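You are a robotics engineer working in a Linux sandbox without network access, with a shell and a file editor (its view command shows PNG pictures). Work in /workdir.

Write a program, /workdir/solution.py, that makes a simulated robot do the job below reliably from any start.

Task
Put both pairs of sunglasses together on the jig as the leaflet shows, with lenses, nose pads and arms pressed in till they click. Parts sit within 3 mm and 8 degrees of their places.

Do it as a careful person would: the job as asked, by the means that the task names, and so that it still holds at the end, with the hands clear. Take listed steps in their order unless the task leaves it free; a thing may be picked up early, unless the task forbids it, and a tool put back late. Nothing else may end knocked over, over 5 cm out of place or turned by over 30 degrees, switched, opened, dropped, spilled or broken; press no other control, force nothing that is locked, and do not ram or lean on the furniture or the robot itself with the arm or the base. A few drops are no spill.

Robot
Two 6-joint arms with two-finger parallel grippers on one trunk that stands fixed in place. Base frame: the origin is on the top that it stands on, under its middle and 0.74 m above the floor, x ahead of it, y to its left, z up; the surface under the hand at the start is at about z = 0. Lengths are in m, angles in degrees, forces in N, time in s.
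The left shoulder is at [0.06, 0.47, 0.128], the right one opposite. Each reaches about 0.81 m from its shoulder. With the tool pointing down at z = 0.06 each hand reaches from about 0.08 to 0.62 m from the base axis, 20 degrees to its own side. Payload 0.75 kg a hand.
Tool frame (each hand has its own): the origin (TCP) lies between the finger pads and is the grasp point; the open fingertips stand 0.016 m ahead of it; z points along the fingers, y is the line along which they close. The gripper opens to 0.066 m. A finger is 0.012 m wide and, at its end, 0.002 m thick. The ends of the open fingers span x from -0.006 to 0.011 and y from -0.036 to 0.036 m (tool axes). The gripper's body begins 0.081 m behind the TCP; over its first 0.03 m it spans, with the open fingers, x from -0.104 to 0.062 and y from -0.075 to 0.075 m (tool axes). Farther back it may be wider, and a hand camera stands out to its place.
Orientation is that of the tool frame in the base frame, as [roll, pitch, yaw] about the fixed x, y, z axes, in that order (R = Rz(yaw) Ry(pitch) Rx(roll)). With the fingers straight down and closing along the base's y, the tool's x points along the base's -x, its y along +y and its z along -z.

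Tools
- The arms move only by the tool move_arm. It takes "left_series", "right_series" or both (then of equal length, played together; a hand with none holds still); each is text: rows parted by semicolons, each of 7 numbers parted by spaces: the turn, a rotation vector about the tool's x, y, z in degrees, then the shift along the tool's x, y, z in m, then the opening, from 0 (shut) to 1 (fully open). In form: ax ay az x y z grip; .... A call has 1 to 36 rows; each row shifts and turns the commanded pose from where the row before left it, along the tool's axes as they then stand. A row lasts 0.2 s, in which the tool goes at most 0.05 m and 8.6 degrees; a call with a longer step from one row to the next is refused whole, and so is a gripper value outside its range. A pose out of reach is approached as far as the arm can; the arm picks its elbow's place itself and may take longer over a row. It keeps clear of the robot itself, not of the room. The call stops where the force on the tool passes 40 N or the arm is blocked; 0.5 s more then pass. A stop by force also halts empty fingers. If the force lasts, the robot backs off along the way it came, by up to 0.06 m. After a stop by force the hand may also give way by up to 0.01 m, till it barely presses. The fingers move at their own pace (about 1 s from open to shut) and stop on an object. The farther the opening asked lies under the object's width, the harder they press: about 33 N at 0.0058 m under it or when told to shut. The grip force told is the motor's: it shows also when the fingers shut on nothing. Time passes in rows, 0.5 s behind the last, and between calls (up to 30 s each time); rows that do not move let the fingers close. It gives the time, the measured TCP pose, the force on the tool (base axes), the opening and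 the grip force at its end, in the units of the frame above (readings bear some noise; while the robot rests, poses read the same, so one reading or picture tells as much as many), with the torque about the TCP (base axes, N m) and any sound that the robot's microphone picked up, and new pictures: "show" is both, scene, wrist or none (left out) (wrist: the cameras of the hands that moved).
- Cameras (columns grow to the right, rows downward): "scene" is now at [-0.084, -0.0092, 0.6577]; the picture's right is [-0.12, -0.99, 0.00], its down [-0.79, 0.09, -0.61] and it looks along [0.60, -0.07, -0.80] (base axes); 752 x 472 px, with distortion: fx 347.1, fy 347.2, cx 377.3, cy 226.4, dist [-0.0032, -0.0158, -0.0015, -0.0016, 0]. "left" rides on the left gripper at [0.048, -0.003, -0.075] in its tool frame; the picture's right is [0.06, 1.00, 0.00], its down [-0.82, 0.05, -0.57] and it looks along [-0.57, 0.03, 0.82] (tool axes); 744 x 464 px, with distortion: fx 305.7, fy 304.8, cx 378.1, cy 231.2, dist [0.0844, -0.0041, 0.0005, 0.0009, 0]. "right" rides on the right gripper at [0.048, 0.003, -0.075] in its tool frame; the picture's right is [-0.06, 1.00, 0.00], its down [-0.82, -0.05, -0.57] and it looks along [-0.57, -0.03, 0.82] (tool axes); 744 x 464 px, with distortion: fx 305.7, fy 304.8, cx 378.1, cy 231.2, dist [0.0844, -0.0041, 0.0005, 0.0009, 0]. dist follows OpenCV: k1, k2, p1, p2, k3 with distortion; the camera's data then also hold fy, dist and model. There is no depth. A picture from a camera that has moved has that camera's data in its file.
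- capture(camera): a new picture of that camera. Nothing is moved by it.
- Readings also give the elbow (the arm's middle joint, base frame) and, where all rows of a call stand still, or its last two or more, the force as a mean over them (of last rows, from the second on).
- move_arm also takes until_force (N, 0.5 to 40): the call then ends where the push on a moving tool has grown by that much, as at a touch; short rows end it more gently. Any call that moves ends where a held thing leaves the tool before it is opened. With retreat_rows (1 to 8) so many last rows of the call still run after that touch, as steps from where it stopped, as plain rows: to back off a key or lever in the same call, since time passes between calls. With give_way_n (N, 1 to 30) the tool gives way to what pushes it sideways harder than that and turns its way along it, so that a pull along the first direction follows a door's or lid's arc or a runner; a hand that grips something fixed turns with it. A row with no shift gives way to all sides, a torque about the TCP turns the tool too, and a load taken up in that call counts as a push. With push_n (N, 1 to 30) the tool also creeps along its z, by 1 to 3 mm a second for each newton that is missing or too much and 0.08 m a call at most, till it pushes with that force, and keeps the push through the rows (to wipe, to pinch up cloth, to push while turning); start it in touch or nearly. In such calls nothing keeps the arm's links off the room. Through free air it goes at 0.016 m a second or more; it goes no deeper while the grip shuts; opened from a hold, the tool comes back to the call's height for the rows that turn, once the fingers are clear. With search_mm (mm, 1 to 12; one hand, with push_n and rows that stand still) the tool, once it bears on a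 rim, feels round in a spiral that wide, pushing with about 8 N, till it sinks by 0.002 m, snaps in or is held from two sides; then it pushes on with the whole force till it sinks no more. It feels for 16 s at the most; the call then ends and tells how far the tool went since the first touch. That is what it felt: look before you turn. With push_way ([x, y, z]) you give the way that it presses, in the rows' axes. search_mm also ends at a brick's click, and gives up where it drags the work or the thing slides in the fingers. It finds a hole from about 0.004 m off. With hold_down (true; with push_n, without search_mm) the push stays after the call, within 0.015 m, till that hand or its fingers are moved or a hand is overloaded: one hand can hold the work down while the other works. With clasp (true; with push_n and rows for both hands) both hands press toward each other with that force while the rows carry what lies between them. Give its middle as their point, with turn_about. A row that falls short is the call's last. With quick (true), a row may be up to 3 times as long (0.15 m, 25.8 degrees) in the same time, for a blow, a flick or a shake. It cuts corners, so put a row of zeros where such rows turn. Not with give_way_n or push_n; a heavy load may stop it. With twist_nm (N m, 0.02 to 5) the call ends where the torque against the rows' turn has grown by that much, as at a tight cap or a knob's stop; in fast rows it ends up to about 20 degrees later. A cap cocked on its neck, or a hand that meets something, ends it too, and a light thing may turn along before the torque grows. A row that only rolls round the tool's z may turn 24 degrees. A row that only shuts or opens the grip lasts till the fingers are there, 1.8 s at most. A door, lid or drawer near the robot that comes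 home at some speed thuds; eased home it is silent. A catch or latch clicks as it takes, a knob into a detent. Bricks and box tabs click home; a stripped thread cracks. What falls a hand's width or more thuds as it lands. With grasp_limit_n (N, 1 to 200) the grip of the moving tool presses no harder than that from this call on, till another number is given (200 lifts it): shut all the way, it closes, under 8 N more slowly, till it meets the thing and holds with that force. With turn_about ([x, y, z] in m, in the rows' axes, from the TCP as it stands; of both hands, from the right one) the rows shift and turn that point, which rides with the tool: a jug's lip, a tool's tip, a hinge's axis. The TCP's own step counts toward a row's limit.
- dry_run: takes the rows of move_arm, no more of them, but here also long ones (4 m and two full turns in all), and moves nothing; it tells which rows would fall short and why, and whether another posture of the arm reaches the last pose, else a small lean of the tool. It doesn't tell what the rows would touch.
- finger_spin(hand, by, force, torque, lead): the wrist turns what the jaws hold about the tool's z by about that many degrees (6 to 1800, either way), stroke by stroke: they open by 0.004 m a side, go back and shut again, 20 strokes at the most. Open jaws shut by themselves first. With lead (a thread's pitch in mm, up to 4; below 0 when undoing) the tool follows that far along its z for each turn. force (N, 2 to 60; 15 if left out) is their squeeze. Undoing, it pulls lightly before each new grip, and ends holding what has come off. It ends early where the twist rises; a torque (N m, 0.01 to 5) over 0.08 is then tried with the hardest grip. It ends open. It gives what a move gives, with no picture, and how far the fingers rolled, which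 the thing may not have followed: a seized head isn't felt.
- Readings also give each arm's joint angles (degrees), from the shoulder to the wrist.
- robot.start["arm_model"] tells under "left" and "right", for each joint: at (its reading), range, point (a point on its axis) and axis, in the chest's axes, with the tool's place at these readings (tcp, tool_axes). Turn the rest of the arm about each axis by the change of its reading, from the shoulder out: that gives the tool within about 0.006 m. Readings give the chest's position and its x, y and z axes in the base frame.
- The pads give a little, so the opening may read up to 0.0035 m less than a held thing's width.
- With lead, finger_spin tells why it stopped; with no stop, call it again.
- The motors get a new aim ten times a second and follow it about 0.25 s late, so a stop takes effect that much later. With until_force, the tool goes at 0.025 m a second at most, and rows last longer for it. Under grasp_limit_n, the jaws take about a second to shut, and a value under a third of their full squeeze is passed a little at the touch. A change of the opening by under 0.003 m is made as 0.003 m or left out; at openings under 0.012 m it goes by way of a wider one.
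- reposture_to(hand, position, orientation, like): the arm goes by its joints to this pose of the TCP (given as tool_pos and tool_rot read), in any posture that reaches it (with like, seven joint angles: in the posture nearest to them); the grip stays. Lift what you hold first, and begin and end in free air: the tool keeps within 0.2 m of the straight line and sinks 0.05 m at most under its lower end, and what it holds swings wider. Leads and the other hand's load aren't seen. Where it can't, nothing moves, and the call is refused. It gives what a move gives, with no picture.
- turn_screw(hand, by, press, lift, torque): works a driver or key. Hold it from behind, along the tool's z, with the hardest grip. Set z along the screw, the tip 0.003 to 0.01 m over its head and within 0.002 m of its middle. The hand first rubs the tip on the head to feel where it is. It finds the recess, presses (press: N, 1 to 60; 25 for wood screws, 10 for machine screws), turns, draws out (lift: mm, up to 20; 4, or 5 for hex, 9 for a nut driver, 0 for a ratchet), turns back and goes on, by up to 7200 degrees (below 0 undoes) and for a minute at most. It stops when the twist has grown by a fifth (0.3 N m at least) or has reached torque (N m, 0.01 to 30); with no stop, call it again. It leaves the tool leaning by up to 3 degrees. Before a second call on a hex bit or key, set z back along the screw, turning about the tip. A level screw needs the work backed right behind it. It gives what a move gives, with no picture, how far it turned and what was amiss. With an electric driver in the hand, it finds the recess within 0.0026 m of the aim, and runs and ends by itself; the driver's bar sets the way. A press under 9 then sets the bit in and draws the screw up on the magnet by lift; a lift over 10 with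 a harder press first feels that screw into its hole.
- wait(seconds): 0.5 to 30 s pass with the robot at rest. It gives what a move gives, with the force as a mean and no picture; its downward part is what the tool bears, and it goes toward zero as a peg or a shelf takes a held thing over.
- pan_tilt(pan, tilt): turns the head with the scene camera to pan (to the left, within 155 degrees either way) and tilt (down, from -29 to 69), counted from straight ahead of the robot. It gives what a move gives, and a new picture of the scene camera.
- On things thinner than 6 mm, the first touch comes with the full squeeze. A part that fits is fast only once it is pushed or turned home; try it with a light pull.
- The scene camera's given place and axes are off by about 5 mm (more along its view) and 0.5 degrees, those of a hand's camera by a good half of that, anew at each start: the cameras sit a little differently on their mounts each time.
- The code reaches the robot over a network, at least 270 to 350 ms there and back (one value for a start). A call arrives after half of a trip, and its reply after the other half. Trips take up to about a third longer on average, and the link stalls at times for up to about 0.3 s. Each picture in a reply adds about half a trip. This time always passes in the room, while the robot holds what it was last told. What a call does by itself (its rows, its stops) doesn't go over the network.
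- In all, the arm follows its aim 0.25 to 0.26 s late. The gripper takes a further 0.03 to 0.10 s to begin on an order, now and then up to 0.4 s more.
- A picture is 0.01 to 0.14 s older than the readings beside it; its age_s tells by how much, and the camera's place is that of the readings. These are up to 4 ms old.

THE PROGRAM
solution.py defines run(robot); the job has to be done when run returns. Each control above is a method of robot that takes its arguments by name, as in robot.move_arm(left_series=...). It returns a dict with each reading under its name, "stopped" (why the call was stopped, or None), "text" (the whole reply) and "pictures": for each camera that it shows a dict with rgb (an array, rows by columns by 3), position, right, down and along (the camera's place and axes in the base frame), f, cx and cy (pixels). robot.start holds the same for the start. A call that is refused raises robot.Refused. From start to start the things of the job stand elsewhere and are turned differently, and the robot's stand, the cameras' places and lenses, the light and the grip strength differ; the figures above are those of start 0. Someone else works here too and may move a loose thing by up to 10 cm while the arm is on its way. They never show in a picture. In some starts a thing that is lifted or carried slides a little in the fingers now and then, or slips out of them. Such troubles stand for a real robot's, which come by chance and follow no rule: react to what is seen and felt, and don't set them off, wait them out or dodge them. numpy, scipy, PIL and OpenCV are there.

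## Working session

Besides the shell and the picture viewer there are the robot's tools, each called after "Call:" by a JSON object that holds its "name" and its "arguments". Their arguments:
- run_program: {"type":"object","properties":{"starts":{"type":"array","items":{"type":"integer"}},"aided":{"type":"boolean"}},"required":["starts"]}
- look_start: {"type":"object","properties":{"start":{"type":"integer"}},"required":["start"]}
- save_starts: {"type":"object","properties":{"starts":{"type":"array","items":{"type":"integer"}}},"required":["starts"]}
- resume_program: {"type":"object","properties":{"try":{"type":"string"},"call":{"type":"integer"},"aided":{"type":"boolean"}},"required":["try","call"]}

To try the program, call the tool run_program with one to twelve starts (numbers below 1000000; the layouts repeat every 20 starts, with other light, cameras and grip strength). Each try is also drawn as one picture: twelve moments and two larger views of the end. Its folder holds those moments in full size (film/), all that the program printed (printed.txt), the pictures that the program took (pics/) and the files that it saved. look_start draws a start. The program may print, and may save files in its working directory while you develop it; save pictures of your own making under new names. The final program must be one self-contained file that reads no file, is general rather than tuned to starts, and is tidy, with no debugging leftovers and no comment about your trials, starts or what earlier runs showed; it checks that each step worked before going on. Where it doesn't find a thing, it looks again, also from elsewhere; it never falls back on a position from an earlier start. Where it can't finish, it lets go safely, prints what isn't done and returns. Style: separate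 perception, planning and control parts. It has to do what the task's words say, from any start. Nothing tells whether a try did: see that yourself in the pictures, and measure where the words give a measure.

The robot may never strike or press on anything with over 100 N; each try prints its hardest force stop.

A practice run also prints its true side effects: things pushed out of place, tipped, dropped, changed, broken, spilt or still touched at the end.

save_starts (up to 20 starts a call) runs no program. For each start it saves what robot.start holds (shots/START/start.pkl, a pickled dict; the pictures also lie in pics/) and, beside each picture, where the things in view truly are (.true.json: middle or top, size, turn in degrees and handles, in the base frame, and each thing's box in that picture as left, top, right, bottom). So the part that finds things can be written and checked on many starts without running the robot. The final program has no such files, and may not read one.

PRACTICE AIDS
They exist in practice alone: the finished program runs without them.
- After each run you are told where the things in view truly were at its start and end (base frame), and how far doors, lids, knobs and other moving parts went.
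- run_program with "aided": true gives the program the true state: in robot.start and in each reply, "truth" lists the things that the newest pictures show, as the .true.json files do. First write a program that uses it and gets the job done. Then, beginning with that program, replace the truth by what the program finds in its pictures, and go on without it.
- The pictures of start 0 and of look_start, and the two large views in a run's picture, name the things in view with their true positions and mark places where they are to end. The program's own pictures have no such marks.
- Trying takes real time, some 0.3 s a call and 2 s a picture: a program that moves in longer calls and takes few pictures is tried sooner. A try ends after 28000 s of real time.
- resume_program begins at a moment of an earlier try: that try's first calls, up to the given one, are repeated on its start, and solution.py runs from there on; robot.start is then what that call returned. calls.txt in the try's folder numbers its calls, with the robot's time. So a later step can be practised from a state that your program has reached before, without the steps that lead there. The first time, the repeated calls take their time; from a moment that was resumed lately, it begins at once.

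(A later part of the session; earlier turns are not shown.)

Call:
{"name": "run_program", "arguments": {"starts": [232,233,234,235,236,237,238,239,240,241,242,243]}}

```text
start 232: the program ran to its end; ended at 1565 s after 766 calls; force stops 0; side effects: none; picture: runs/056_start232/film.png
truly, at the start (base frame, m): tortoiseshell sunglasses front middle [0.199, 0.218, 0.026], turned -67.0 degrees; coral sunglasses front middle [0.23, -0.448, 0.026], turned -65.0 degrees; green lens middle [0.238, 0.289, 0.023], turned -67.0 degrees; green lens middle [0.277, 0.197, 0.023], turned -67.0 degrees; orange nose pad middle [0.257, 0.243, 0.025], turned -67.0 degrees; tortoiseshell sunglasses arm middle [0.284, 0.292, 0.08], turned -67.0 degrees; tortoiseshell sunglasses arm middle [0.312, 0.228, 0.08], turned -67.0 degrees; blue lens middle [0.266, -0.376, 0.023], turned -65.0 degrees; blue lens middle [0.308, -0.467, 0.023], turned -65.0 degrees; white nose pad middle [0.286, -0.422, 0.025], turned -65.0 degrees; coral sunglasses arm middle [0.312, -0.371, 0.08], turned -65.0 degrees; coral sunglasses arm middle [0.342, -0.435, 0.08], turned -65.0 degrees; sunglasses jig middle [0.25, -0.1, 0.018], turned -90.0 degrees; leaflet middle [0.548, -0.035, 0.133], turned -88.0 degrees; tortoiseshell parts board middle [0.25, 0.24, 0.022], turned -67.0 degrees; coral parts board middle [0.28, -0.425, 0.022], turned -65.0 degrees
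truly, at the end (base frame, m): tortoiseshell sunglasses front middle [0.25, -0.014, 0.036], turned -90.0 degrees; coral sunglasses front middle [0.25, -0.186, 0.036], turned -90.0 degrees; green lens middle [0.25, 0.02, 0.034], turned 90.0 degrees; green lens middle [0.25, -0.047, 0.034], turned 103.0 degrees; orange nose pad middle [0.255, -0.014, 0.041], turned -90.0 degrees; tortoiseshell sunglasses arm middle [0.251, 0.052, 0.103], turned -90.0 degrees; tortoiseshell sunglasses arm middle [0.251, -0.079, 0.103], turned -91.0 degrees; blue lens middle [0.25, -0.152, 0.034], turned 78.0 degrees; blue lens middle [0.25, -0.219, 0.034], turned 132.0 degrees; white nose pad middle [0.255, -0.186, 0.041], turned -90.0 degrees; coral sunglasses arm middle [0.252, -0.121, 0.103], turned -89.0 degrees; coral sunglasses arm middle [0.252, -0.251, 0.103], turned -90.0 degrees; coral parts board middle [0.28, -0.427, 0.022], turned -66.0 degrees; tortoiseshell parts board middle [0.251, 0.242, 0.022], turned -66.0 degrees; succulent middle [0.55, 0.4, 0.053], turned -75.0 degrees; camera middle [0.56, -0.57, 0.044], turned -75.0 degrees
Both pairs are put together.

start 233: the program ran to its end; ended at 1479 s after 718 calls; force stops 0; side effects: none; picture: runs/056_start233/film.png
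truly, at the start (base frame, m): tortoiseshell sunglasses front middle [0.264, 0.336, 0.026], turned -115.0 degrees; coral sunglasses front middle [0.214, -0.323, 0.026], turned -107.0 degrees; green lens middle [0.342, 0.355, 0.023], turned -115.0 degrees; green lens middle [0.3, 0.264, 0.023], turned -115.0 degrees; orange nose pad middle [0.321, 0.31, 0.025], turned -115.0 degrees; tortoiseshell sunglasses arm middle [0.376, 0.323, 0.08], turned -115.0 degrees; tortoiseshell sunglasses arm middle [0.347, 0.259, 0.08], turned -115.0 degrees; blue lens middle [0.288, -0.293, 0.023], turned -107.0 degrees; blue lens middle [0.26, -0.389, 0.023], turned -107.0 degrees; white nose pad middle [0.274, -0.341, 0.025], turned -107.0 degrees; coral sunglasses arm middle [0.326, -0.32, 0.08], turned -107.0 degrees; coral sunglasses arm middle [0.306, -0.387, 0.08], turned -107.0 degrees; sunglasses jig middle [0.35, 0.0, 0.018], turned -90.0 degrees; tortoiseshell parts board middle [0.314, 0.313, 0.022], turned -115.0 degrees; leaflet middle [0.604, 0.047, 0.133], turned -73.0 degrees; succulent middle [0.65, 0.5, 0.053], turned -75.0 degrees
truly, at the end (base frame, m): tortoiseshell sunglasses front middle [0.35, 0.084, 0.036], turned -90.0 degrees; coral sunglasses front middle [0.35, -0.085, 0.036], turned -91.0 degrees; green lens middle [0.35, 0.118, 0.034], turned 79.0 degrees; green lens middle [0.35, 0.051, 0.034], turned 103.0 degrees; orange nose pad middle [0.356, 0.084, 0.041], turned -89.0 degrees; tortoiseshell sunglasses arm middle [0.351, 0.149, 0.103], turned -89.0 degrees; tortoiseshell sunglasses arm middle [0.352, 0.018, 0.103], turned -89.0 degrees; blue lens middle [0.351, -0.051, 0.034], turned 78.0 degrees; blue lens middle [0.349, -0.118, 0.034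], turned 130.0 degrees; white nose pad middle [0.356, -0.085, 0.041], turned -91.0 degrees; coral sunglasses arm middle [0.353, -0.02, 0.103], turned -91.0 degrees; coral sunglasses arm middle [0.35, -0.151, 0.103], turned -90.0 degrees; coral parts board middle [0.268, -0.341, 0.022], turned -107.0 degrees; tortoiseshell parts board middle [0.313, 0.315, 0.022], turned -114.0 degrees; succulent middle [0.65, 0.5, 0.053], turned -75.0 degrees
Both pairs are put together.

start 234: the program ran to its end; ended at 1749 s after 891 calls; force stops 0; side effects: none; picture: runs/056_start234/film.png
truly, at the start (base frame, m): tortoiseshell sunglasses front middle [0.22, 0.2, 0.026], turned -87.0 degrees; coral sunglasses front middle [0.205, -0.429, 0.026], turned -98.0 degrees; green lens middle [0.28, 0.254, 0.023], turned -87.0 degrees; green lens middle [0.286, 0.154, 0.023], turned -87.0 degrees; orange nose pad middle [0.282, 0.204, 0.025], turned -87.0 degrees; tortoiseshell sunglasses arm middle [0.325, 0.241, 0.08], turned -87.0 degrees; tortoiseshell sunglasses arm middle [0.329, 0.171, 0.08], turned -87.0 degrees; blue lens middle [0.275, -0.388, 0.023], turned -98.0 degrees; blue lens middle [0.26, -0.487, 0.023], turned -98.0 degrees; white nose pad middle [0.267, -0.438, 0.025], turned -98.0 degrees; coral sunglasses arm middle [0.316, -0.41, 0.08], turned -98.0 degrees; coral sunglasses arm middle [0.306, -0.479, 0.08], turned -98.0 degrees; tortoiseshell parts board middle [0.275, 0.204, 0.022], turned -87.0 degrees; sunglasses jig middle [0.35, -0.1, 0.018], turned -90.0 degrees; leaflet middle [0.569, -0.207, 0.133], turned -92.0 degrees; coral parts board middle [0.26, -0.437, 0.022], turned -98.0 degrees
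truly, at the end (base frame, m): tortoiseshell sunglasses front middle [0.35, -0.015, 0.036], turned -91.0 degrees; coral sunglasses front middle [0.351, -0.184, 0.036], turned -90.0 degrees; green lens middle [0.351, 0.018, 0.034], turned -134.0 degrees; green lens middle [0.349, -0.049, 0.034], turned 101.0 degrees; orange nose pad middle [0.355, -0.015, 0.041], turned -92.0 degrees; tortoiseshell sunglasses arm middle [0.353, 0.05, 0.103], turned -89.0 degrees; tortoiseshell sunglasses arm middle [0.35, -0.081, 0.103], turned -91.0 degrees; blue lens middle [0.351, -0.151, 0.034], turned 77.0 degrees; blue lens middle [0.35, -0.218, 0.034], turned 133.0 degrees; white nose pad middle [0.356, -0.184, 0.041], turned -90.0 degrees; coral sunglasses arm middle [0.353, -0.119, 0.103], turned -90.0 degrees; coral sunglasses arm middle [0.352, -0.25, 0.103], turned -88.0 degrees; coral parts board middle [0.261, -0.435, 0.022], turned -98.0 degrees; tortoiseshell parts board middle [0.275, 0.201, 0.022], turned -88.0 degrees; leaflet middle [0.569, -0.207, 0.133], turned -92.0 degrees; sunglasses jig middle [0.35, -0.1, 0.018], turned -90.0 degrees
Both pairs are put together.

start 235: the program ran to its end; ended at 1398 s after 720 calls; force stops 0; side effects: none; picture: runs/056_start235/film.png
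truly, at the start (base frame, m): tortoiseshell sunglasses front middle [0.145, 0.253, 0.026], turned -80.0 degrees; coral sunglasses front middle [0.202, -0.369, 0.026], turned -78.0 degrees; green lens middle [0.198, 0.314, 0.023], turned -80.0 degrees; green lens middle [0.216, 0.215, 0.023], turned -80.0 degrees; orange nose pad middle [0.206, 0.264, 0.025], turned -80.0 degrees; tortoiseshell sunglasses arm middle [0.244, 0.307, 0.08], turned -80.0 degrees; tortoiseshell sunglasses arm middle [0.256, 0.238, 0.08], turned -80.0 degrees; blue lens middle [0.252, -0.306, 0.023], turned -78.0 degrees; blue lens middle [0.274, -0.404, 0.023], turned -78.0 degrees; white nose pad middle [0.262, -0.355, 0.025], turned -78.0 degrees; coral sunglasses arm middle [0.299, -0.311, 0.08], turned -78.0 degrees; coral sunglasses arm middle [0.314, -0.38, 0.08], turned -78.0 degrees; sunglasses jig middle [0.3, -0.05, 0.018], turned -90.0 degrees; leaflet middle [0.588, 0.009, 0.133], turned -91.0 degrees; tortoiseshell parts board middle [0.199, 0.263, 0.022], turned -80.0 degrees; coral parts board middle [0.255, -0.357, 0.022], turned -78.0 degrees
truly, at the end (base frame, m): tortoiseshell sunglasses front middle [0.3, 0.035, 0.036], turned -90.0 degrees; coral sunglasses front middle [0.3, -0.135, 0.036], turned -89.0 degrees; green lens middle [0.3, 0.069, 0.034], turned 78.0 degrees; green lens middle [0.301, 0.002, 0.034], turned 103.0 degrees; orange nose pad middle [0.306, 0.035, 0.041], turned -90.0 degrees; tortoiseshell sunglasses arm middle [0.302, 0.101, 0.103], turned -89.0 degrees; tortoiseshell sunglasses arm middle [0.302, -0.03, 0.103], turned -92.0 degrees; blue lens middle [0.299, -0.101, 0.034], turned 79.0 degrees; blue lens middle [0.3, -0.168, 0.034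], turned 133.0 degrees; white nose pad middle [0.305, -0.135, 0.041], turned -89.0 degrees; coral sunglasses arm middle [0.3, -0.069, 0.103], turned -88.0 degrees; coral sunglasses arm middle [0.302, -0.201, 0.103], turned -87.0 degrees; coral parts board middle [0.252, -0.359, 0.022], turned -78.0 degrees; tortoiseshell parts board middle [0.198, 0.264, 0.022], turned -79.0 degrees; succulent middle [0.6, 0.45, 0.053], turned -75.0 degrees; camera middle [0.61, -0.52, 0.044], turned -75.0 degrees
Both pairs are put together.

start 236: the program ran to its end; ended at 1371 s after 676 calls; force stops 0; side effects: none; picture: runs/056_start236/film.png
truly, at the start (base frame, m): tortoiseshell sunglasses front middle [0.305, 0.325, 0.026], turned -90.0 degrees; coral sunglasses front middle [0.164, -0.261, 0.026], turned -80.0 degrees; green lens middle [0.368, 0.376, 0.023], turned -90.0 degrees; green lens middle [0.369, 0.276, 0.023], turned -90.0 degrees; orange nose pad middle [0.368, 0.326, 0.025], turned -90.0 degrees; tortoiseshell sunglasses arm middle [0.412, 0.361, 0.08], turned -90.0 degrees; tortoiseshell sunglasses arm middle [0.413, 0.291, 0.08], turned -90.0 degrees; blue lens middle [0.218, -0.202, 0.023], turned -80.0 degrees; blue lens middle [0.235, -0.3, 0.023], turned -80.0 degrees; white nose pad middle [0.226, -0.251, 0.025], turned -80.0 degrees; coral sunglasses arm middle [0.264, -0.209, 0.08], turned -80.0 degrees; coral sunglasses arm middle [0.276, -0.278, 0.08], turned -80.0 degrees; sunglasses jig middle [0.3, 0.05, 0.018], turned -90.0 degrees; tortoiseshell parts board middle [0.36, 0.326, 0.022], turned -90.0 degrees; leaflet middle [0.586, -0.043, 0.133], turned -82.0 degrees; coral parts board middle [0.218, -0.252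, 0.022], turned -80.0 degrees
truly, at the end (base frame, m): tortoiseshell sunglasses front middle [0.3, 0.135, 0.036], turned -89.0 degrees; coral sunglasses front middle [0.3, -0.036, 0.036], turned -91.0 degrees; green lens middle [0.299, 0.169, 0.034], turned 80.0 degrees; green lens middle [0.301, 0.102, 0.034], turned 105.0 degrees; orange nose pad middle [0.305, 0.136, 0.041], turned -89.0 degrees; tortoiseshell sunglasses arm middle [0.3, 0.201, 0.103], turned -89.0 degrees; tortoiseshell sunglasses arm middle [0.303, 0.07, 0.103], turned -89.0 degrees; blue lens middle [0.3, -0.002, 0.034], turned 77.0 degrees; blue lens middle [0.299, -0.069, 0.034], turned 131.0 degrees; white nose pad middle [0.305, -0.036, 0.041], turned -91.0 degrees; coral sunglasses arm middle [0.302, 0.03, 0.103], turned -90.0 degrees; coral sunglasses arm middle [0.3, -0.101, 0.103], turned -89.0 degrees; tortoiseshell parts board middle [0.357, 0.327, 0.022], turned -89.0 degrees; coral parts board middle [0.218, -0.252, 0.022], turned -80.0 degrees; camera middle [0.61, -0.42, 0.044], turned -75.0 degrees; succulent middle [0.6, 0.55, 0.053], turned -75.0 degrees
Both pairs are put together.

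start 237: the program ran to its end; ended at 1308 s after 643 calls; force stops 0; side effects: none; picture: runs/056_start237/film.png
truly, at the start (base frame, m): tortoiseshell sunglasses front middle [0.213, 0.308, 0.026], turned -85.0 degrees; coral sunglasses front middle [0.243, -0.286, 0.026], turned -105.0 degrees; green lens middle [0.272, 0.363, 0.023], turned -85.0 degrees; green lens middle [0.28, 0.263, 0.023], turned -85.0 degrees; orange nose pad middle [0.276, 0.313, 0.025], turned -85.0 degrees; tortoiseshell sunglasses arm middle [0.317, 0.352, 0.08], turned -85.0 degrees; tortoiseshell sunglasses arm middle [0.323, 0.282, 0.08], turned -85.0 degrees; blue lens middle [0.317, -0.254, 0.023], turned -105.0 degrees; blue lens middle [0.291, -0.351, 0.023], turned -105.0 degrees; white nose pad middle [0.304, -0.302, 0.025], turned -105.0 degrees; coral sunglasses arm middle [0.356, -0.281, 0.08], turned -105.0 degrees; coral sunglasses arm middle [0.337, -0.348, 0.08], turned -105.0 degrees; sunglasses jig middle [0.3, 0.0, 0.018], turned -90.0 degrees; tortoiseshell parts board middle [0.268, 0.312, 0.022], turned -85.0 degrees; leaflet middle [0.566, -0.073, 0.133], turned -96.0 degrees; coral parts board middle [0.296, -0.3, 0.022], turned -105.0 degrees
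truly, at the end (base frame, m): tortoiseshell sunglasses front middle [0.3, 0.086, 0.036], turned -91.0 degrees; coral sunglasses front middle [0.3, -0.086, 0.036], turned -90.0 degrees; green lens middle [0.301, 0.119, 0.034], turned 77.0 degrees; green lens middle [0.299, 0.052, 0.034], turned 101.0 degrees; orange nose pad middle [0.305, 0.086, 0.041], turned -91.0 degrees; tortoiseshell sunglasses arm middle [0.303, 0.151, 0.103], turned -90.0 degrees; tortoiseshell sunglasses arm middle [0.3, 0.02, 0.103], turned -91.0 degrees; blue lens middle [0.3, -0.052, 0.034], turned 78.0 degrees; blue lens middle [0.3, -0.119, 0.034], turned 132.0 degrees; white nose pad middle [0.306, -0.086, 0.041], turned -89.0 degrees; coral sunglasses arm middle [0.302, -0.02, 0.103], turned -89.0 degrees; coral sunglasses arm middle [0.302, -0.151, 0.103], turned -90.0 degrees; tortoiseshell parts board middle [0.267, 0.314, 0.022], turned -85.0 degrees; coral parts board middle [0.296, -0.301, 0.022], turned -106.0 degrees; succulent middle [0.6, 0.5, 0.053], turned -75.0 degrees; camera middle [0.61, -0.47, 0.044], turned -75.0 degrees
Both pairs are put together.

start 238: the program ran to its end; ended at 1348 s after 659 calls; force stops 0; side effects: none; picture: runs/056_start238/film.png
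truly, at the start (base frame, m): tortoiseshell sunglasses front middle [0.303, 0.24, 0.026], turned -86.0 degrees; coral sunglasses front middle [0.259, -0.413, 0.026], turned -70.0 degrees; green lens middle [0.362, 0.295, 0.023], turned -86.0 degrees; green lens middle [0.369, 0.195, 0.023], turned -86.0 degrees; orange nose pad middle [0.365, 0.245, 0.025], turned -86.0 degrees; tortoiseshell sunglasses arm middle [0.407, 0.283, 0.08], turned -86.0 degrees; tortoiseshell sunglasses arm middle [0.412, 0.213, 0.08], turned -86.0 degrees; blue lens middle [0.301, -0.345, 0.023], turned -70.0 degrees; blue lens middle [0.335, -0.439, 0.023], turned -70.0 degrees; white nose pad middle [0.318, -0.392, 0.025], turned -70.0 degrees; coral sunglasses arm middle [0.348, -0.344, 0.08], turned -70.0 degrees; coral sunglasses arm middle [0.371, -0.41, 0.08], turned -70.0 degrees; tortoiseshell parts board middle [0.357, 0.244, 0.022], turned -86.0 degrees; sunglasses jig middle [0.35, -0.05, 0.018], turned -90.0 degrees; leaflet middle [0.606, -0.028, 0.133], turned -84.0 degrees; coral parts board middle [0.311, -0.395, 0.022], turned -70.0 degrees
truly, at the end (base frame, m): tortoiseshell sunglasses front middle [0.35, 0.036, 0.036], turned -91.0 degrees; coral sunglasses front middle [0.35, -0.135, 0.036], turned -89.0 degrees; green lens middle [0.35, 0.07, 0.034], turned 75.0 degrees; green lens middle [0.35, 0.003, 0.034], turned 102.0 degrees; orange nose pad middle [0.355, 0.036, 0.041], turned -91.0 degrees; tortoiseshell sunglasses arm middle [0.352, 0.101, 0.103], turned -89.0 degrees; tortoiseshell sunglasses arm middle [0.351, -0.029, 0.103], turned -91.0 degrees; blue lens middle [0.349, -0.101, 0.034], turned 78.0 degrees; blue lens middle [0.35, -0.168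, 0.034], turned 133.0 degrees; white nose pad middle [0.355, -0.135, 0.041], turned -89.0 degrees; coral sunglasses arm middle [0.35, -0.07, 0.103], turned -88.0 degrees; coral sunglasses arm middle [0.352, -0.2, 0.103], turned -89.0 degrees; coral parts board middle [0.309, -0.397, 0.022], turned -70.0 degrees; tortoiseshell parts board middle [0.356, 0.244, 0.022], turned -86.0 degrees; succulent middle [0.65, 0.45, 0.053], turned -75.0 degrees
Both pairs are put together.

start 239: the program ran to its end; ended at 1288 s after 651 calls; force stops 0; side effects: none; picture: runs/056_start239/film.png
truly, at the start (base frame, m): tortoiseshell sunglasses front middle [0.225, 0.271, 0.026], turned -62.0 degrees; coral sunglasses front middle [0.277, -0.401, 0.026], turned -65.0 degrees; green lens middle [0.257, 0.345, 0.023], turned -62.0 degrees; green lens middle [0.304, 0.257, 0.023], turned -62.0 degrees; orange nose pad middle [0.28, 0.301, 0.025], turned -62.0 degrees; tortoiseshell sunglasses arm middle [0.303, 0.353, 0.08], turned -62.0 degrees; tortoiseshell sunglasses arm middle [0.336, 0.291, 0.08], turned -62.0 degrees; blue lens middle [0.313, -0.329, 0.023], turned -65.0 degrees; blue lens middle [0.355, -0.419, 0.023], turned -65.0 degrees; white nose pad middle [0.333, -0.374, 0.025], turned -65.0 degrees; coral sunglasses arm middle [0.359, -0.323, 0.08], turned -65.0 degrees; coral sunglasses arm middle [0.389, -0.387, 0.08], turned -65.0 degrees; sunglasses jig middle [0.3, -0.05, 0.018], turned -90.0 degrees; leaflet middle [0.569, 0.038, 0.133], turned -97.0 degrees; tortoiseshell parts board middle [0.273, 0.297, 0.022], turned -62.0 degrees; coral parts board middle [0.327, -0.377, 0.022], turned -65.0 degrees
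truly, at the end (base frame, m): tortoiseshell sunglasses front middle [0.299, 0.036, 0.036], turned -90.0 degrees; coral sunglasses front middle [0.3, -0.135, 0.036], turned -91.0 degrees; green lens middle [0.299, 0.069, 0.034], turned 78.0 degrees; green lens middle [0.299, 0.002, 0.034], turned 102.0 degrees; orange nose pad middle [0.305, 0.036, 0.041], turned -90.0 degrees; tortoiseshell sunglasses arm middle [0.301, 0.101, 0.103], turned -90.0 degrees; tortoiseshell sunglasses arm middle [0.301, -0.03, 0.103], turned -91.0 degrees; blue lens middle [0.3, -0.102, 0.034], turned 77.0 degrees; blue lens middle [0.299, -0.169, 0.034], turned 132.0 degrees; white nose pad middle [0.305, -0.135, 0.041], turned -90.0 degrees; coral sunglasses arm middle [0.302, -0.07, 0.103], turned -89.0 degrees; coral sunglasses arm middle [0.3, -0.201, 0.103], turned -88.0 degrees; coral parts board middle [0.326, -0.377, 0.022], turned -65.0 degrees; tortoiseshell parts board middle [0.272, 0.297, 0.022], turned -61.0 degrees; succulent middle [0.6, 0.45, 0.053], turned -75.0 degrees; camera middle [0.61, -0.52, 0.044], turned -75.0 degrees
Both pairs are put together.

start 240: the program ran to its end; ended at 1260 s after 644 calls; force stops 0; side effects: none; picture: runs/056_start240/film.png
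truly, at the start (base frame, m): tortoiseshell sunglasses front middle [0.232, 0.282, 0.026], turned -88.0 degrees; coral sunglasses front middle [0.239, -0.307, 0.026], turned -98.0 degrees; green lens middle [0.293, 0.334, 0.023], turned -88.0 degrees; green lens middle [0.297, 0.234, 0.023], turned -88.0 degrees; orange nose pad middle [0.294, 0.284, 0.025], turned -88.0 degrees; tortoiseshell sunglasses arm middle [0.338, 0.32, 0.08], turned -88.0 degrees; tortoiseshell sunglasses arm middle [0.34, 0.25, 0.08], turned -88.0 degrees; blue lens middle [0.308, -0.267, 0.023], turned -98.0 degrees; blue lens middle [0.294, -0.366, 0.023], turned -98.0 degrees; white nose pad middle [0.301, -0.316, 0.025], turned -98.0 degrees; coral sunglasses arm middle [0.35, -0.288, 0.08], turned -98.0 degrees; coral sunglasses arm middle [0.34, -0.357, 0.08], turned -98.0 degrees; sunglasses jig middle [0.35, 0.0, 0.018], turned -90.0 degrees; leaflet middle [0.556, -0.084, 0.133], turned -85.0 degrees; tortoiseshell parts board middle [0.287, 0.283, 0.022], turned -88.0 degrees; coral parts board middle [0.293, -0.315, 0.022], turned -98.0 degrees
truly, at the end (base frame, m): tortoiseshell sunglasses front middle [0.35, 0.084, 0.036], turned -91.0 degrees; coral sunglasses front middle [0.35, -0.085, 0.036], turned -90.0 degrees; green lens middle [0.351, 0.118, 0.034], turned 76.0 degrees; green lens middle [0.35, 0.051, 0.034], turned 102.0 degrees; orange nose pad middle [0.355, 0.084, 0.041], turned -91.0 degrees; tortoiseshell sunglasses arm middle [0.353, 0.15, 0.103], turned -90.0 degrees; tortoiseshell sunglasses arm middle [0.351, 0.019, 0.103], turned -91.0 degrees; blue lens middle [0.35, -0.051, 0.034], turned 78.0 degrees; blue lens middle [0.35, -0.118, 0.034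], turned 133.0 degrees; white nose pad middle [0.356, -0.085, 0.041], turned -91.0 degrees; coral sunglasses arm middle [0.352, -0.019, 0.103], turned -90.0 degrees; coral sunglasses arm middle [0.352, -0.15, 0.103], turned -91.0 degrees; coral parts board middle [0.292, -0.317, 0.022], turned -99.0 degrees; tortoiseshell parts board middle [0.285, 0.285, 0.022], turned -87.0 degrees; succulent middle [0.65, 0.5, 0.053], turned -75.0 degrees
Both pairs are put together.

start 241: the program ran to its end; ended at 1541 s after 753 calls; force stops 0; side effects: none; picture: runs/056_start241/film.png
truly, at the start (base frame, m): tortoiseshell sunglasses front middle [0.191, 0.323, 0.026], turned -90.0 degrees; coral sunglasses front middle [0.206, -0.249, 0.026], turned -102.0 degrees; green lens middle [0.253, 0.374, 0.023], turned -90.0 degrees; green lens middle [0.254, 0.274, 0.023], turned -90.0 degrees; orange nose pad middle [0.253, 0.324, 0.025], turned -90.0 degrees; tortoiseshell sunglasses arm middle [0.298, 0.359, 0.08], turned -90.0 degrees; tortoiseshell sunglasses arm middle [0.298, 0.289, 0.08], turned -90.0 degrees; blue lens middle [0.278, -0.213, 0.023], turned -102.0 degrees; blue lens middle [0.257, -0.311, 0.023], turned -102.0 degrees; white nose pad middle [0.267, -0.262, 0.025], turned -102.0 degrees; coral sunglasses arm middle [0.318, -0.237, 0.08], turned -102.0 degrees; coral sunglasses arm middle [0.303, -0.306, 0.08], turned -102.0 degrees; tortoiseshell parts board middle [0.246, 0.324, 0.022], turned -90.0 degrees; coral parts board middle [0.26, -0.26, 0.022], turned -102.0 degrees; camera middle [0.66, -0.42, 0.044], turned -75.0 degrees; sunglasses jig middle [0.35, 0.05, 0.018], turned -90.0 degrees
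truly, at the end (base frame, m): tortoiseshell sunglasses front middle [0.35, 0.134, 0.036], turned -90.0 degrees; coral sunglasses front middle [0.35, -0.035, 0.036], turned -91.0 degrees; green lens middle [0.35, 0.168, 0.034], turned 78.0 degrees; green lens middle [0.35, 0.101, 0.034], turned 102.0 degrees; orange nose pad middle [0.355, 0.134, 0.041], turned -90.0 degrees; tortoiseshell sunglasses arm middle [0.351, 0.2, 0.103], turned -89.0 degrees; tortoiseshell sunglasses arm middle [0.352, 0.069, 0.103], turned -90.0 degrees; blue lens middle [0.35, -0.001, 0.034], turned 78.0 degrees; blue lens middle [0.349, -0.068, 0.034], turned 129.0 degrees; white nose pad middle [0.355, -0.035, 0.041], turned -91.0 degrees; coral sunglasses arm middle [0.352, 0.03, 0.103], turned -90.0 degrees; coral sunglasses arm middle [0.35, -0.1, 0.103], turned -90.0 degrees; tortoiseshell parts board middle [0.244, 0.322, 0.022], turned -90.0 degrees; coral parts board middle [0.258, -0.262, 0.022], turned -103.0 degrees
Both pairs are put together.

start 242: the program ran to its end; ended at 1514 s after 721 calls; force stops 0; side effects: none; picture: runs/056_start242/film.png
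truly, at the start (base frame, m): tortoiseshell sunglasses front middle [0.277, 0.3, 0.026], turned -93.0 degrees; coral sunglasses front middle [0.244, -0.307, 0.026], turned -97.0 degrees; green lens middle [0.343, 0.346, 0.023], turned -93.0 degrees; green lens middle [0.337, 0.246, 0.023], turned -93.0 degrees; orange nose pad middle [0.339, 0.296, 0.025], turned -93.0 degrees; tortoiseshell sunglasses arm middle [0.386, 0.328, 0.08], turned -93.0 degrees; tortoiseshell sunglasses arm middle [0.382, 0.259, 0.08], turned -93.0 degrees; blue lens middle [0.313, -0.266, 0.023], turned -97.0 degrees; blue lens middle [0.3, -0.365, 0.023], turned -97.0 degrees; white nose pad middle [0.306, -0.315, 0.025], turned -97.0 degrees; coral sunglasses arm middle [0.355, -0.286, 0.08], turned -97.0 degrees; coral sunglasses arm middle [0.346, -0.356, 0.08], turned -97.0 degrees; sunglasses jig middle [0.35, 0.0, 0.018], turned -90.0 degrees; leaflet middle [0.559, 0.037, 0.133], turned -90.0 degrees; coral parts board middle [0.299, -0.314, 0.022], turned -97.0 degrees; tortoiseshell parts board middle [0.332, 0.297, 0.022], turned -93.0 degrees
truly, at the end (base frame, m): tortoiseshell sunglasses front middle [0.351, 0.085, 0.036], turned -90.0 degrees; coral sunglasses front middle [0.35, -0.085, 0.036], turned -90.0 degrees; green lens middle [0.351, 0.118, 0.034], turned 78.0 degrees; green lens middle [0.351, 0.051, 0.034], turned 103.0 degrees; orange nose pad middle [0.356, 0.085, 0.041], turned -89.0 degrees; tortoiseshell sunglasses arm middle [0.352, 0.15, 0.103], turned -90.0 degrees; tortoiseshell sunglasses arm middle [0.353, 0.019, 0.103], turned -90.0 degrees; blue lens middle [0.35, -0.051, 0.034], turned 78.0 degrees; blue lens middle [0.35, -0.118, 0.034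], turned 132.0 degrees; white nose pad middle [0.355, -0.085, 0.041], turned -91.0 degrees; coral sunglasses arm middle [0.351, -0.02, 0.103], turned -90.0 degrees; coral sunglasses arm middle [0.351, -0.15, 0.103], turned -90.0 degrees; coral parts board middle [0.298, -0.314, 0.022], turned -97.0 degrees; tortoiseshell parts board middle [0.333, 0.296, 0.022], turned -93.0 degrees; succulent middle [0.65, 0.5, 0.053], turned -75.0 degrees
Both pairs are put together.

start 243: the program ran to its end; ended at 1337 s after 683 calls; force stops 0; side effects: none; picture: runs/056_start243/film.png
truly, at the start (base frame, m): tortoiseshell sunglasses front middle [0.264, 0.32, 0.026], turned -66.0 degrees; coral sunglasses front middle [0.194, -0.351, 0.026], turned -60.0 degrees; green lens middle [0.301, 0.392, 0.023], turned -66.0 degrees; green lens middle [0.342, 0.301, 0.023], turned -66.0 degrees; orange nose pad middle [0.321, 0.346, 0.025], turned -66.0 degrees; tortoiseshell sunglasses arm middle [0.347, 0.396, 0.08], turned -66.0 degrees; tortoiseshell sunglasses arm middle [0.376, 0.332, 0.08], turned -66.0 degrees; blue lens middle [0.224, -0.276, 0.023], turned -60.0 degrees; blue lens middle [0.274, -0.363, 0.023], turned -60.0 degrees; white nose pad middle [0.248, -0.32, 0.025], turned -60.0 degrees; coral sunglasses arm middle [0.27, -0.267, 0.08], turned -60.0 degrees; coral sunglasses arm middle [0.304, -0.328, 0.08], turned -60.0 degrees; sunglasses jig middle [0.35, 0.0, 0.018], turned -90.0 degrees; tortoiseshell parts board middle [0.314, 0.343, 0.022], turned -66.0 degrees; leaflet middle [0.571, -0.027, 0.133], turned -98.0 degrees; coral parts board middle [0.242, -0.324, 0.022], turned -60.0 degrees
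truly, at the end (base frame, m): tortoiseshell sunglasses front middle [0.35, 0.085, 0.036], turned -89.0 degrees; coral sunglasses front middle [0.349, -0.085, 0.036], turned -90.0 degrees; green lens middle [0.349, 0.119, 0.034], turned 79.0 degrees; green lens middle [0.351, 0.052, 0.034], turned 104.0 degrees; orange nose pad middle [0.356, 0.085, 0.041], turned -89.0 degrees; tortoiseshell sunglasses arm middle [0.35, 0.151, 0.103], turned -89.0 degrees; tortoiseshell sunglasses arm middle [0.353, 0.02, 0.103], turned -89.0 degrees; blue lens middle [0.349, -0.052, 0.034], turned 79.0 degrees; blue lens middle [0.349, -0.119, 0.034], turned 132.0 degrees; white nose pad middle [0.355, -0.085, 0.041], turned -90.0 degrees; coral sunglasses arm middle [0.35, -0.019, 0.103], turned -90.0 degrees; coral sunglasses arm middle [0.351, -0.151, 0.103], turned -86.0 degrees; tortoiseshell parts board middle [0.313, 0.344, 0.022], turned -65.0 degrees; coral parts board middle [0.238, -0.324, 0.022], turned -59.0 degrees; succulent middle [0.65, 0.5, 0.053], turned -75.0 degrees
Both pairs are put together.
```

```bash
cd /workdir && python rep.py 056 300; grep -h "seat " runs/056*/dev.txt | grep -v "^ *[0-9]" | awk '{print $2}' | sort -rn | head -12 | tr '\n' ' '; grep -h "seat " runs/056*/dev.txt | grep -v "^ *[0-9]" | wc -l;  grep -h "^   seat " runs/056*/dev.txt | awk '{m=$3<$4?$3:$4; print m}' | sort -n | head -8 | tr '\n' ' '; grep -c snap runs/056*/dev.txt
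```

```text
runs/056_start232
   t-front@4 <astray> laid mounted
   t-arm@566 S(0.9,1) o(-0.2,0.0,5.8) o(-0.7,1.3,2.1) snap mounted
   c-front@9 <astray> laid mounted
   c-arm@1322 <the jig is not where it was> o(-1.6,0.3,7.8) o(-0.2,-1.9,3.3) snap mounted
runs/056_start233
   t-arm@597 o(0.6,1.5,6.8) o(0.1,0.2,1.8) snap mounted
   c-lens@1019 <astray> laid snap mounted
runs/056_start234
   t-front@4 <astray> laid mounted
   t-lens@131 S(0.3,1) S(0.8,2) laid snap <astray> mounted
   t-lens@335 <astray> laid snap mounted
   t-arm@575 o(0.3,-0.8,6.5) S(0.4,0) o(-0.5,0.7,3.1) snap <there is no way to a pose> mounted
   c-front@10 S(1.9,2) laid loose laid mounted
   c-arm@1553 <astray> S(1.5,1) S(0.5,1) o(-1.5,-0.3,6.7) o(-0.1,-0.9,2.1) snap mounted
runs/056_start235
   c-arm@1183 S(2.7,3) o(-0.5,1.0,6.7) o(-0.5,-0.9,6.6) o(-0.6,-0.5,3.0) snap mounted <astray>
runs/056_start236
   c-arm@1194 o(-0.3,-1.1,2.6) snap mounted <astray>
runs/056_start237
   c-arm@1188 o(0.4,-1.4,3.2) snap mounted <astray>
runs/056_start238
runs/056_start239
   t-arm@487 S(1.6,2) o(-0.4,0.4,6.4) o(-1.2,0.5,1.9) snap mounted
   c-lens@839 <astray> laid snap mounted
runs/056_start240
   c-lens@827 <astray> laid snap mounted
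runs/056_start241
   t-front@3 !61.8 stopped in row 6 (left hand): the held thing left the tool; the commanded pose is  <the held thing left the tool; the comman> loose S(1.3,3) laid mounted
   t-nose@371 S(2.1,0) o(-0.1,1.1,3.4) o(-1.1,0.2,1.1) snap mounted
   t-arm@613 o(-0.8,0.8,7.3) o(-0.2,-0.5,2.4) snap mounted
   c-arm@1390 o(0.4,0.8,6.4) o(-0.3,-0.8,3.0) snap mounted
runs/056_start242
   t-lens@228 <astray> laid snap mounted
   t-arm@424 o(-0.1,-0.2,6.1) o(-0.2,1.2,2.3) snap mounted
   t-arm@637 o(-0.6,2.0,2.0) snap mounted <astray>
   c-arm@1358 <astray> o(-1.2,-1.6,1.8) snap mounted
runs/056_start243
   c-lens@896 <astray> laid snap mounted
3.6 1.4 1.4 1.3 1.3 1.3 1.3 1.3 1.2 1.2 1.2 1.2 133
0.67 0.70 0.70 0.71 0.71 0.71 0.72 0.72 runs/056_start232/dev.txt:10
runs/056_start233/dev.txt:10
runs/056_start234/dev.txt:10
runs/056_start235/dev.txt:10
runs/056_start236/dev.txt:10
runs/056_start237/dev.txt:10
runs/056_start238/dev.txt:10
runs/056_start239/dev.txt:10
runs/056_start240/dev.txt:10
runs/056_start241/dev.txt:10
runs/056_start242/dev.txt:10
runs/056_start243/dev.txt:10
```

View /workdir/runs/056_start243/film.png

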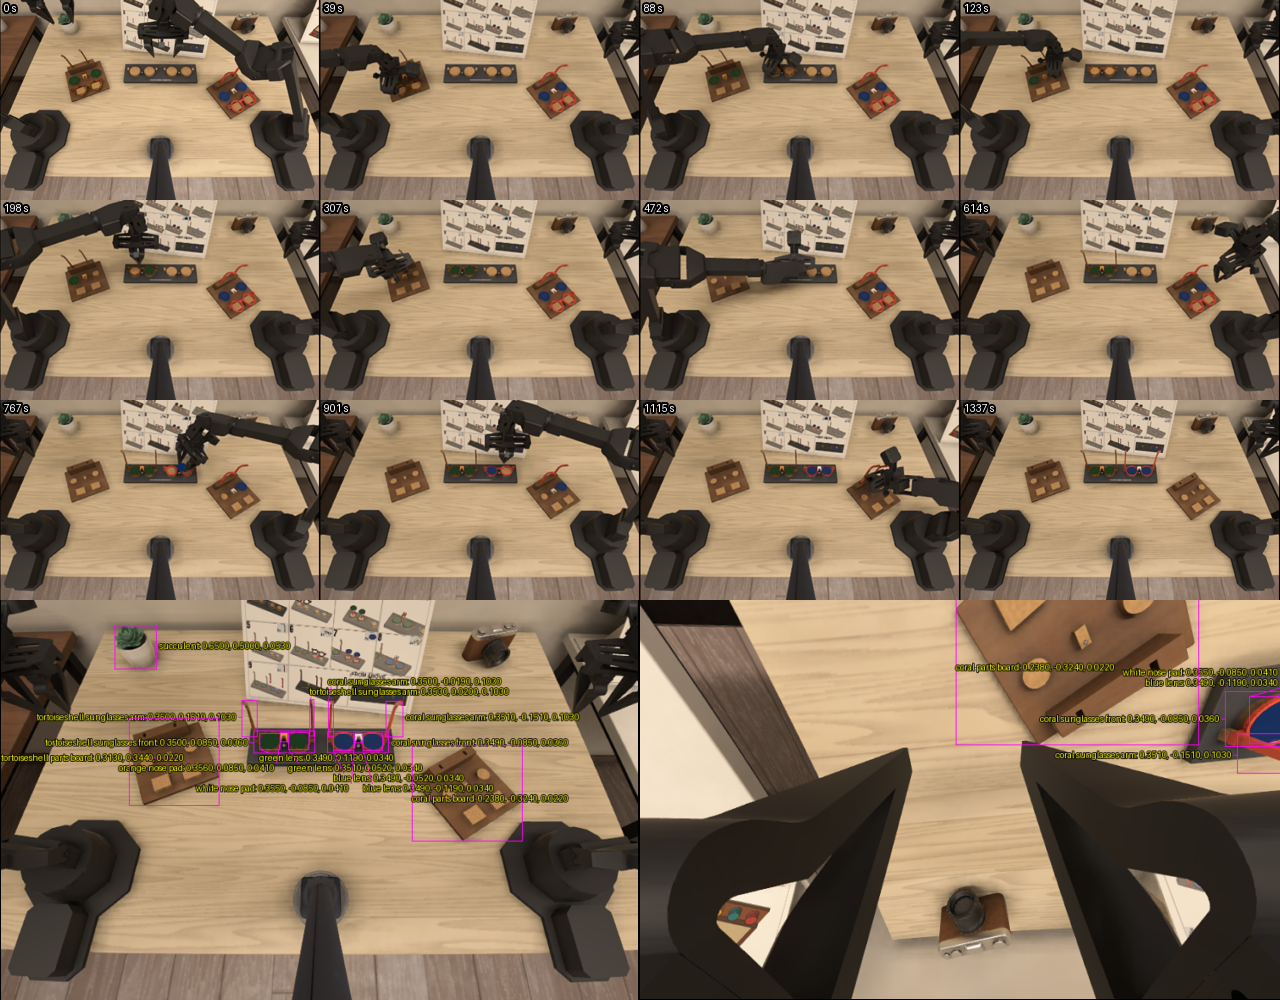

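```bash
cd /workdir && cp -r src src_v13 && sed -n 245,257p src/f_job.py; grep -l "round" runs/*/dev.txt | tr '\n' ' '; echo; cat mock.py; ls e5*.py; head -c 600 e5*.py
```

```text
        self.see_jig(self.view(self.jig @ shift(y=self.pair.nest[1]), 130), 30)
        if self.pair.those("on board"):
            self.see_board(self.view(self.board, 190), 30)
        self.bearings = True

    def look_round(self):
        """Finds the jig and the board anew with the scene camera."""
        robot, self.bearings = self.hand.robot, False
        self.travel(self.hand.parking)
        self.jig, _ = find_on_table(robot, (loaded_jig(self.pairs), bare_jig(self.pairs)), *self.jig[:2, 3], 140, "jig")
        with contextlib.suppress(Hopeless):                 # parts that lie askew can hide too much of it
            self.board, _ = find_on_table(robot, (self.pair.board(), board_shape()), *self.board[:2, 3], 140, "board")

runs/037_start102/dev.txt runs/037_start106/dev.txt runs/037_start109/dev.txt runs/037_start111/dev.txt runs/037_start112/dev.txt runs/037_start114/dev.txt runs/037_start115/dev.txt runs/040_start103/dev.txt runs/040_start109/dev.txt runs/044_start102/dev.txt runs/044_start109/dev.txt runs/044_start111/dev.txt runs/044_start114/dev.txt 
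"""Smoke test: a perfect arm, perception that returns its guess, and random faults (argument 2)."""
import sys,os,pickle,random,numpy as np
k=int(sys.argv[1]);FAULT=float(sys.argv[2]) if len(sys.argv)>2 else 0;random.seed(int(sys.argv[3]) if len(sys.argv)>3 else 0)
os.makedirs('/tmp/mock',exist_ok=True);os.chdir('/tmp/mock');os.system('rm -f *')
G={};exec(open('/workdir/solution.py').read(),G);globals().update({n:G[n] for n in 'pose step six inv gap moved Linkage JOINTS SAG Rotation Fit'.split()})
st=pickle.load(open(f'/workdir/shots/{k}/start.pkl','rb'))
class R:
    class Refused(Exception): pass
    start=st
    def __init__(s):
        s.L={d:Linkage(st,d) for d in('left','right')};s.j={d:s.L[d].at.copy() for d in s.L};s.aim={d:s.L[d].tool for d in s.L};s.w={d:66. for d in s.L};s.e={d:np.zeros(6) for d in s.L};s.t=0;s.n=0;s.heard=''
    def go(s,d):
        j=s.j[d]+SAG
        for _ in range(20):
            T,J=s.L[d].follow(j);c=np.linalg.solve(J,gap(T,s.aim[d]));j=j+c/max(abs(c).max()/10,1)
            if abs(c).max()<.01:break
        e=j-SAG-s.j[d];Fr=G['FRICTION'].copy();Fr[1]+=np.linalg.norm((s.L[d].follow(s.j[d])[0]@[0,0,-200,1])[:2]-s.L[d].points[0,:2])/1000*(1 if e[1]>0 else 2.25);c=np.clip(e,-Fr,Fr);s.j[d]=s.j[d]+e-c+c*np.array([0,.025,.08,0,0,0])*.3;s.e[d]=c
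    def reply(s,stopped=None):
        r=dict(st,stopped=stopped,text=s.heard or 'time_s',time_s=round(s.t,1));s.n+=1;s.heard=''
        for d in s.L:
            T=s.L[d].follow(s.j[d])[0];r[d+'_tool_pos']=T[:3,3]/1000;r[d+'_tool_rot']=Rotation.from_matrix(T[:3,:3]).as_euler('xyz',degrees=True);r[d+'_width']=s.w[d]/1000;r[d+'_joint angles']=np.insert(s.j[d],2,0);r[d+'_contact_force']=np.linalg.solve(np.degrees(s.L[d].follow(s.j[d],G['WRIST'])[1][:3,:3].T),-1000*G['SHOWN']*s.e[d][:3])
        return r
    def move_arm(s,show=None,**kw):
        for d in s.L:
            if d+'_series' in kw:
                rows=[list(map(float,x.split())) for x in kw[d+'_series'].split(';')];assert len(rows)<=36
                for x in rows:
                    assert np.linalg.norm(x[:3])<8.6 and np.linalg.norm(x[3:6])<.05 and 0<=x[6]<=1,x
                    s.aim[d]=s.aim[d]@step(np.r_[1000*np.array(x[3:6]),x[:3]]);s.w[d]=66*x[6];s.t+=.2;s.go(d)
        s.t+=.9
        return s.reply('mock stop' if random.random()<FAULT/10 else None)
    def dry_run(s,**kw): return dict(text='every row is in reach')
    def capture(s,camera): return s.reply()
    def pan_tilt(s,**kw): return s.reply()
    def wait(s,seconds): return s.reply()
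    def reposture_to(s,hand,position,orientation,like):
        s.aim[hand]=pose(Rotation.from_euler('xyz',orientation,degrees=True).as_matrix(),1000*np.array(position));s.go(hand);return s.reply()
r=R();real={n:G[n] for n in('refine','locate')}
fit=lambda g:Fit(g,.2,20) if random.random()<FAULT else Fit(g,.95,200)
G['refine']=lambda p,sh,g,*a,**k:real['refine'](p,sh,g,*a,**k) if p.size[0]==752 else fit(g)
G['locate']=lambda p,sh,g,*a,**k:Fit(g,.2,20) if a==(14,) and random.random()>FAULT else fit(g@G['shift'](*(np.random.randn(2)*3*(random.random()<3*FAULT)))) if len(sh.points)<170 else fit(g)
G['in_fingers']=lambda p,sh,tool,held,sp,sw:[fit(tool@held)]*2
G['camera_mount']=lambda p,t,o:(step([48,0,-75,-26.5,-28.7,90.5]),1.)
G['note']=lambda *a:None;G['trace']=lambda *a:None
P0=G['Picture'];cache={}
def Pic(d):
    import copy
    if id(d) not in cache: cache[id(d)]=P0(d)
    p=copy.copy(cache[id(d)]);p.blinds=[];return p
G['Picture']=Pic
sh0=P0.shows;P0.shows=lambda s,c,p:sh0(s,c,p) if s.size[0]==752 else random.random()>FAULT
sc0=G['scan'];G['scan']=lambda p,sh,m,*a,**k:sc0(p,sh,m,*a,**k) if p.size[0]==752 else [G['shift'](*m)]
G['Fitter'].holds=lambda s:random.random()>FAULT/3
b0=G['Hand'].bear
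def bear(s,point,force,hold=3):
    if np.linalg.norm(force)>10 and random.random()>5*FAULT: r.heard='heard: snap'
    return b0(s,point,force*(random.random()<FAULT/3),hold)
G['Hand'].bear=bear
G['run'](r);print('calls',r.n,'time',round(r.t))
e50.py
e51.py
e52.py
e53.py
e54.py
e55.py
e56.py
==> e50.py <==
from ed import *
# control
sub('d_control.py','''        wrist, self.braced = lead[3:] - self.braced, lead[3:]
        self.lead(lead[:3] + self.friction([0, np.any(force), 0]), wrist, hold)
''','''        wrist, self.braced, rest = lead[3:] - self.braced, lead[3:], self.rest.copy()
        self.lead(lead[:3] + self.friction([0, np.any(force), 0]), wrist, hold)
        self.rest = rest                # a push would pass for a change in it
''')
# shapes
between('b_shapes.py','def hand_boxes(opening):',None,'''def finger_boxes(opening):
    """Boxes that cover the fingers, as rows of lowest and 
==> e51.py <==
from ed import *
sub('e_planning.py','(10, -22, 20, -32, 30)','(10, -22, 20, -32, 31, 42)')
between('e_planning.py','def plan_grasps(','def plan_touches(','''def plan_grasps(part, source, target, linkage, round_source, round_target):
    """The ways to take a part, the best first: the merit, the grasp, and the turns where it is taken and laid."""
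    kind, plans = part.kind, []
    askew = kind.askew if part.state == "loose" else []
    free = kind.width / 2 * np.sin(np.radians(tilt(source)))        # the room under the middle of a part that leans
    for rank, grasp in enumerate(kind.grasps +
==> e52.py <==
from ed import *
sub('a_geometry.py','import contextlib\n','import contextlib\nimport dataclasses\n')
# ---- planning
between('e_planning.py','class Kind:','class Part:','''@dataclasses.dataclass(eq=False)
class Kind:
    """A kind of part: its shape, and the ways to hold it."""

    name: str
    shape: Shape
    width: float            # between the fingers
    opening: int            # how far they open to take it
    release: int            # and at least to leave it
    play: tuple             # how far it may move, in its own axes, as it is gripped
    grasps: list
    askew: tuple = () 
==> e53.py <==
from ed import *
sub('f_job.py','''                part.state, part.lies = "loose", self.place() @ shift(z=height)
''','''                part.state, part.lies = "on board" if height < 3 else "loose", self.place() @ shift(z=height)
''')

==> e54.py <==
from ed import *
f='e_planning.py'
sub(f,'''def plan_ways(start, goal, boxes, linkage, obstacles):
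    """Ways that keep clear, the lowest first: back along the fingers, across (round the near side if need be) and in."""
    def raised(tool):''','''def plan_ways(start, goal, boxes, linkage, obstacles, detours=(0,)):
    """Ways that keep clear, the lowest first: back along the fingers, across (round the near side if need be) and in."""
    def raised(tool, backs=(0,)):''')
sub(f,'''        tools = {lift: backed(tool, max(DECK + lift - lowest, 0) / -tool[2, 2]) for lift in (0, 30, 70, 110, 150)
==> e55.py <==
from ed import *
sub('c_perception.py',"for start in [guess] + search(picture, shape, guess, changes, 2)])\n\n\ndef in_fingers","for start in [guess] + search(picture, shape, guess, changes, 0)])\n\n\ndef in_fingers")
sub('e_planning.py','''"""Makes one part of the front and all that is mounted on it, to be held by an arm if it has one."""''','''"""Makes one part of the front and all that is mounted on it, to be held by its inner arm if it has one."""''')
sub('e_planning.py',"grasps=[shift(*arm) @ grasp for grasp in ARM.grasps for arm in arms])","grasps=[shift(*arms[0]) @ grasp for grasp in AR
==> e56.py <==
from ed import *
f='f_job.py'
sub(f,'''If two looks show it out, it is the part in work again."""
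        pair = self.pair
        pair.seated = not all(self.out_of_nest(self.view(self.jig @ shift(*pair.nest), height)) for height in (120, 150))
''','''If three looks show it out, it is the part in work again."""
        pair, out = self.pair, []
        for y, height in ((0, 120), (0, 150), (25, 150), (-25, 150)):
            out.append(self.out_of_nest(self.view(self.jig @ shift(*pair.nest) @ shift(y=y), height)))
            if not out[0] or out.count(False) == 2 or out.count(True) == 3:
    
```

```bash
cd /workdir && for d in runs/0[3-5]*; do [ -f $d/dev.txt ] && awk -v d=$d '/^==/{p=$2" "$3" @"$NF} /^!!.*left the tool/{print d, p, $2, $3,$4,$5,$6}' $d/dev.txt; done; ls -d runs/0[3-5]* | wc -l; ls -d runs/0[3-5]* | cut -c6-8 | uniq -c | tr '\n' ' '
```

```text
runs/037_start109 coral arm @2485.4 2553.1 stopped in row 15
runs/040_start102 coral front @9.8 855.8 stopped in row 4
runs/040_start104 coral front @9.4 788.5 stopped in row 1
runs/040_start108 tortoiseshell front @4.7 66.3 stopped in row 3
runs/040_start109 coral arm @947.7 1031.3 stopped in row 14
runs/044_start108 coral lens @1003.1 1053.8 stopped in row 6
runs/047_start113 coral lens @808.5 861.5 stopped in row 28
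runs/048_start139 tortoiseshell lens @110.4 154.8 stopped in row 22
runs/048_start139 coral front @9.8 1092.9 stopped in row 7
runs/049_start124 coral lens @875.2 915.9 stopped in row 22
runs/049_start139 coral lens @930.7 974.2 stopped in row 32
runs/049_start139 coral lens @1090.5 1133.3 stopped in row 26
runs/050_start139 tortoiseshell lens @894.5 1664.8 stopped in row 2
runs/052_start202 coral front @9.4 772.7 stopped in row 6
runs/053_start212 tortoiseshell front @4.5 57.5 stopped in row 1
runs/053_start212 coral front @9.5 960.2 stopped in row 7
runs/054_start222 coral lens @1032.1 1109.2 stopped in row 22
runs/056_start241 tortoiseshell front @3.5 61.8 stopped in row 6
145
      1 030       1 031       1 032       1 033       4 034       1 035      10 036      10 037       1 038       1 039       8 040       1 041       1 042       1 043       7 044       8 045       1 046       8 047       8 048       8 049       6 050       5 051      10 052      10 053      12 054       8 055      12 056 
```

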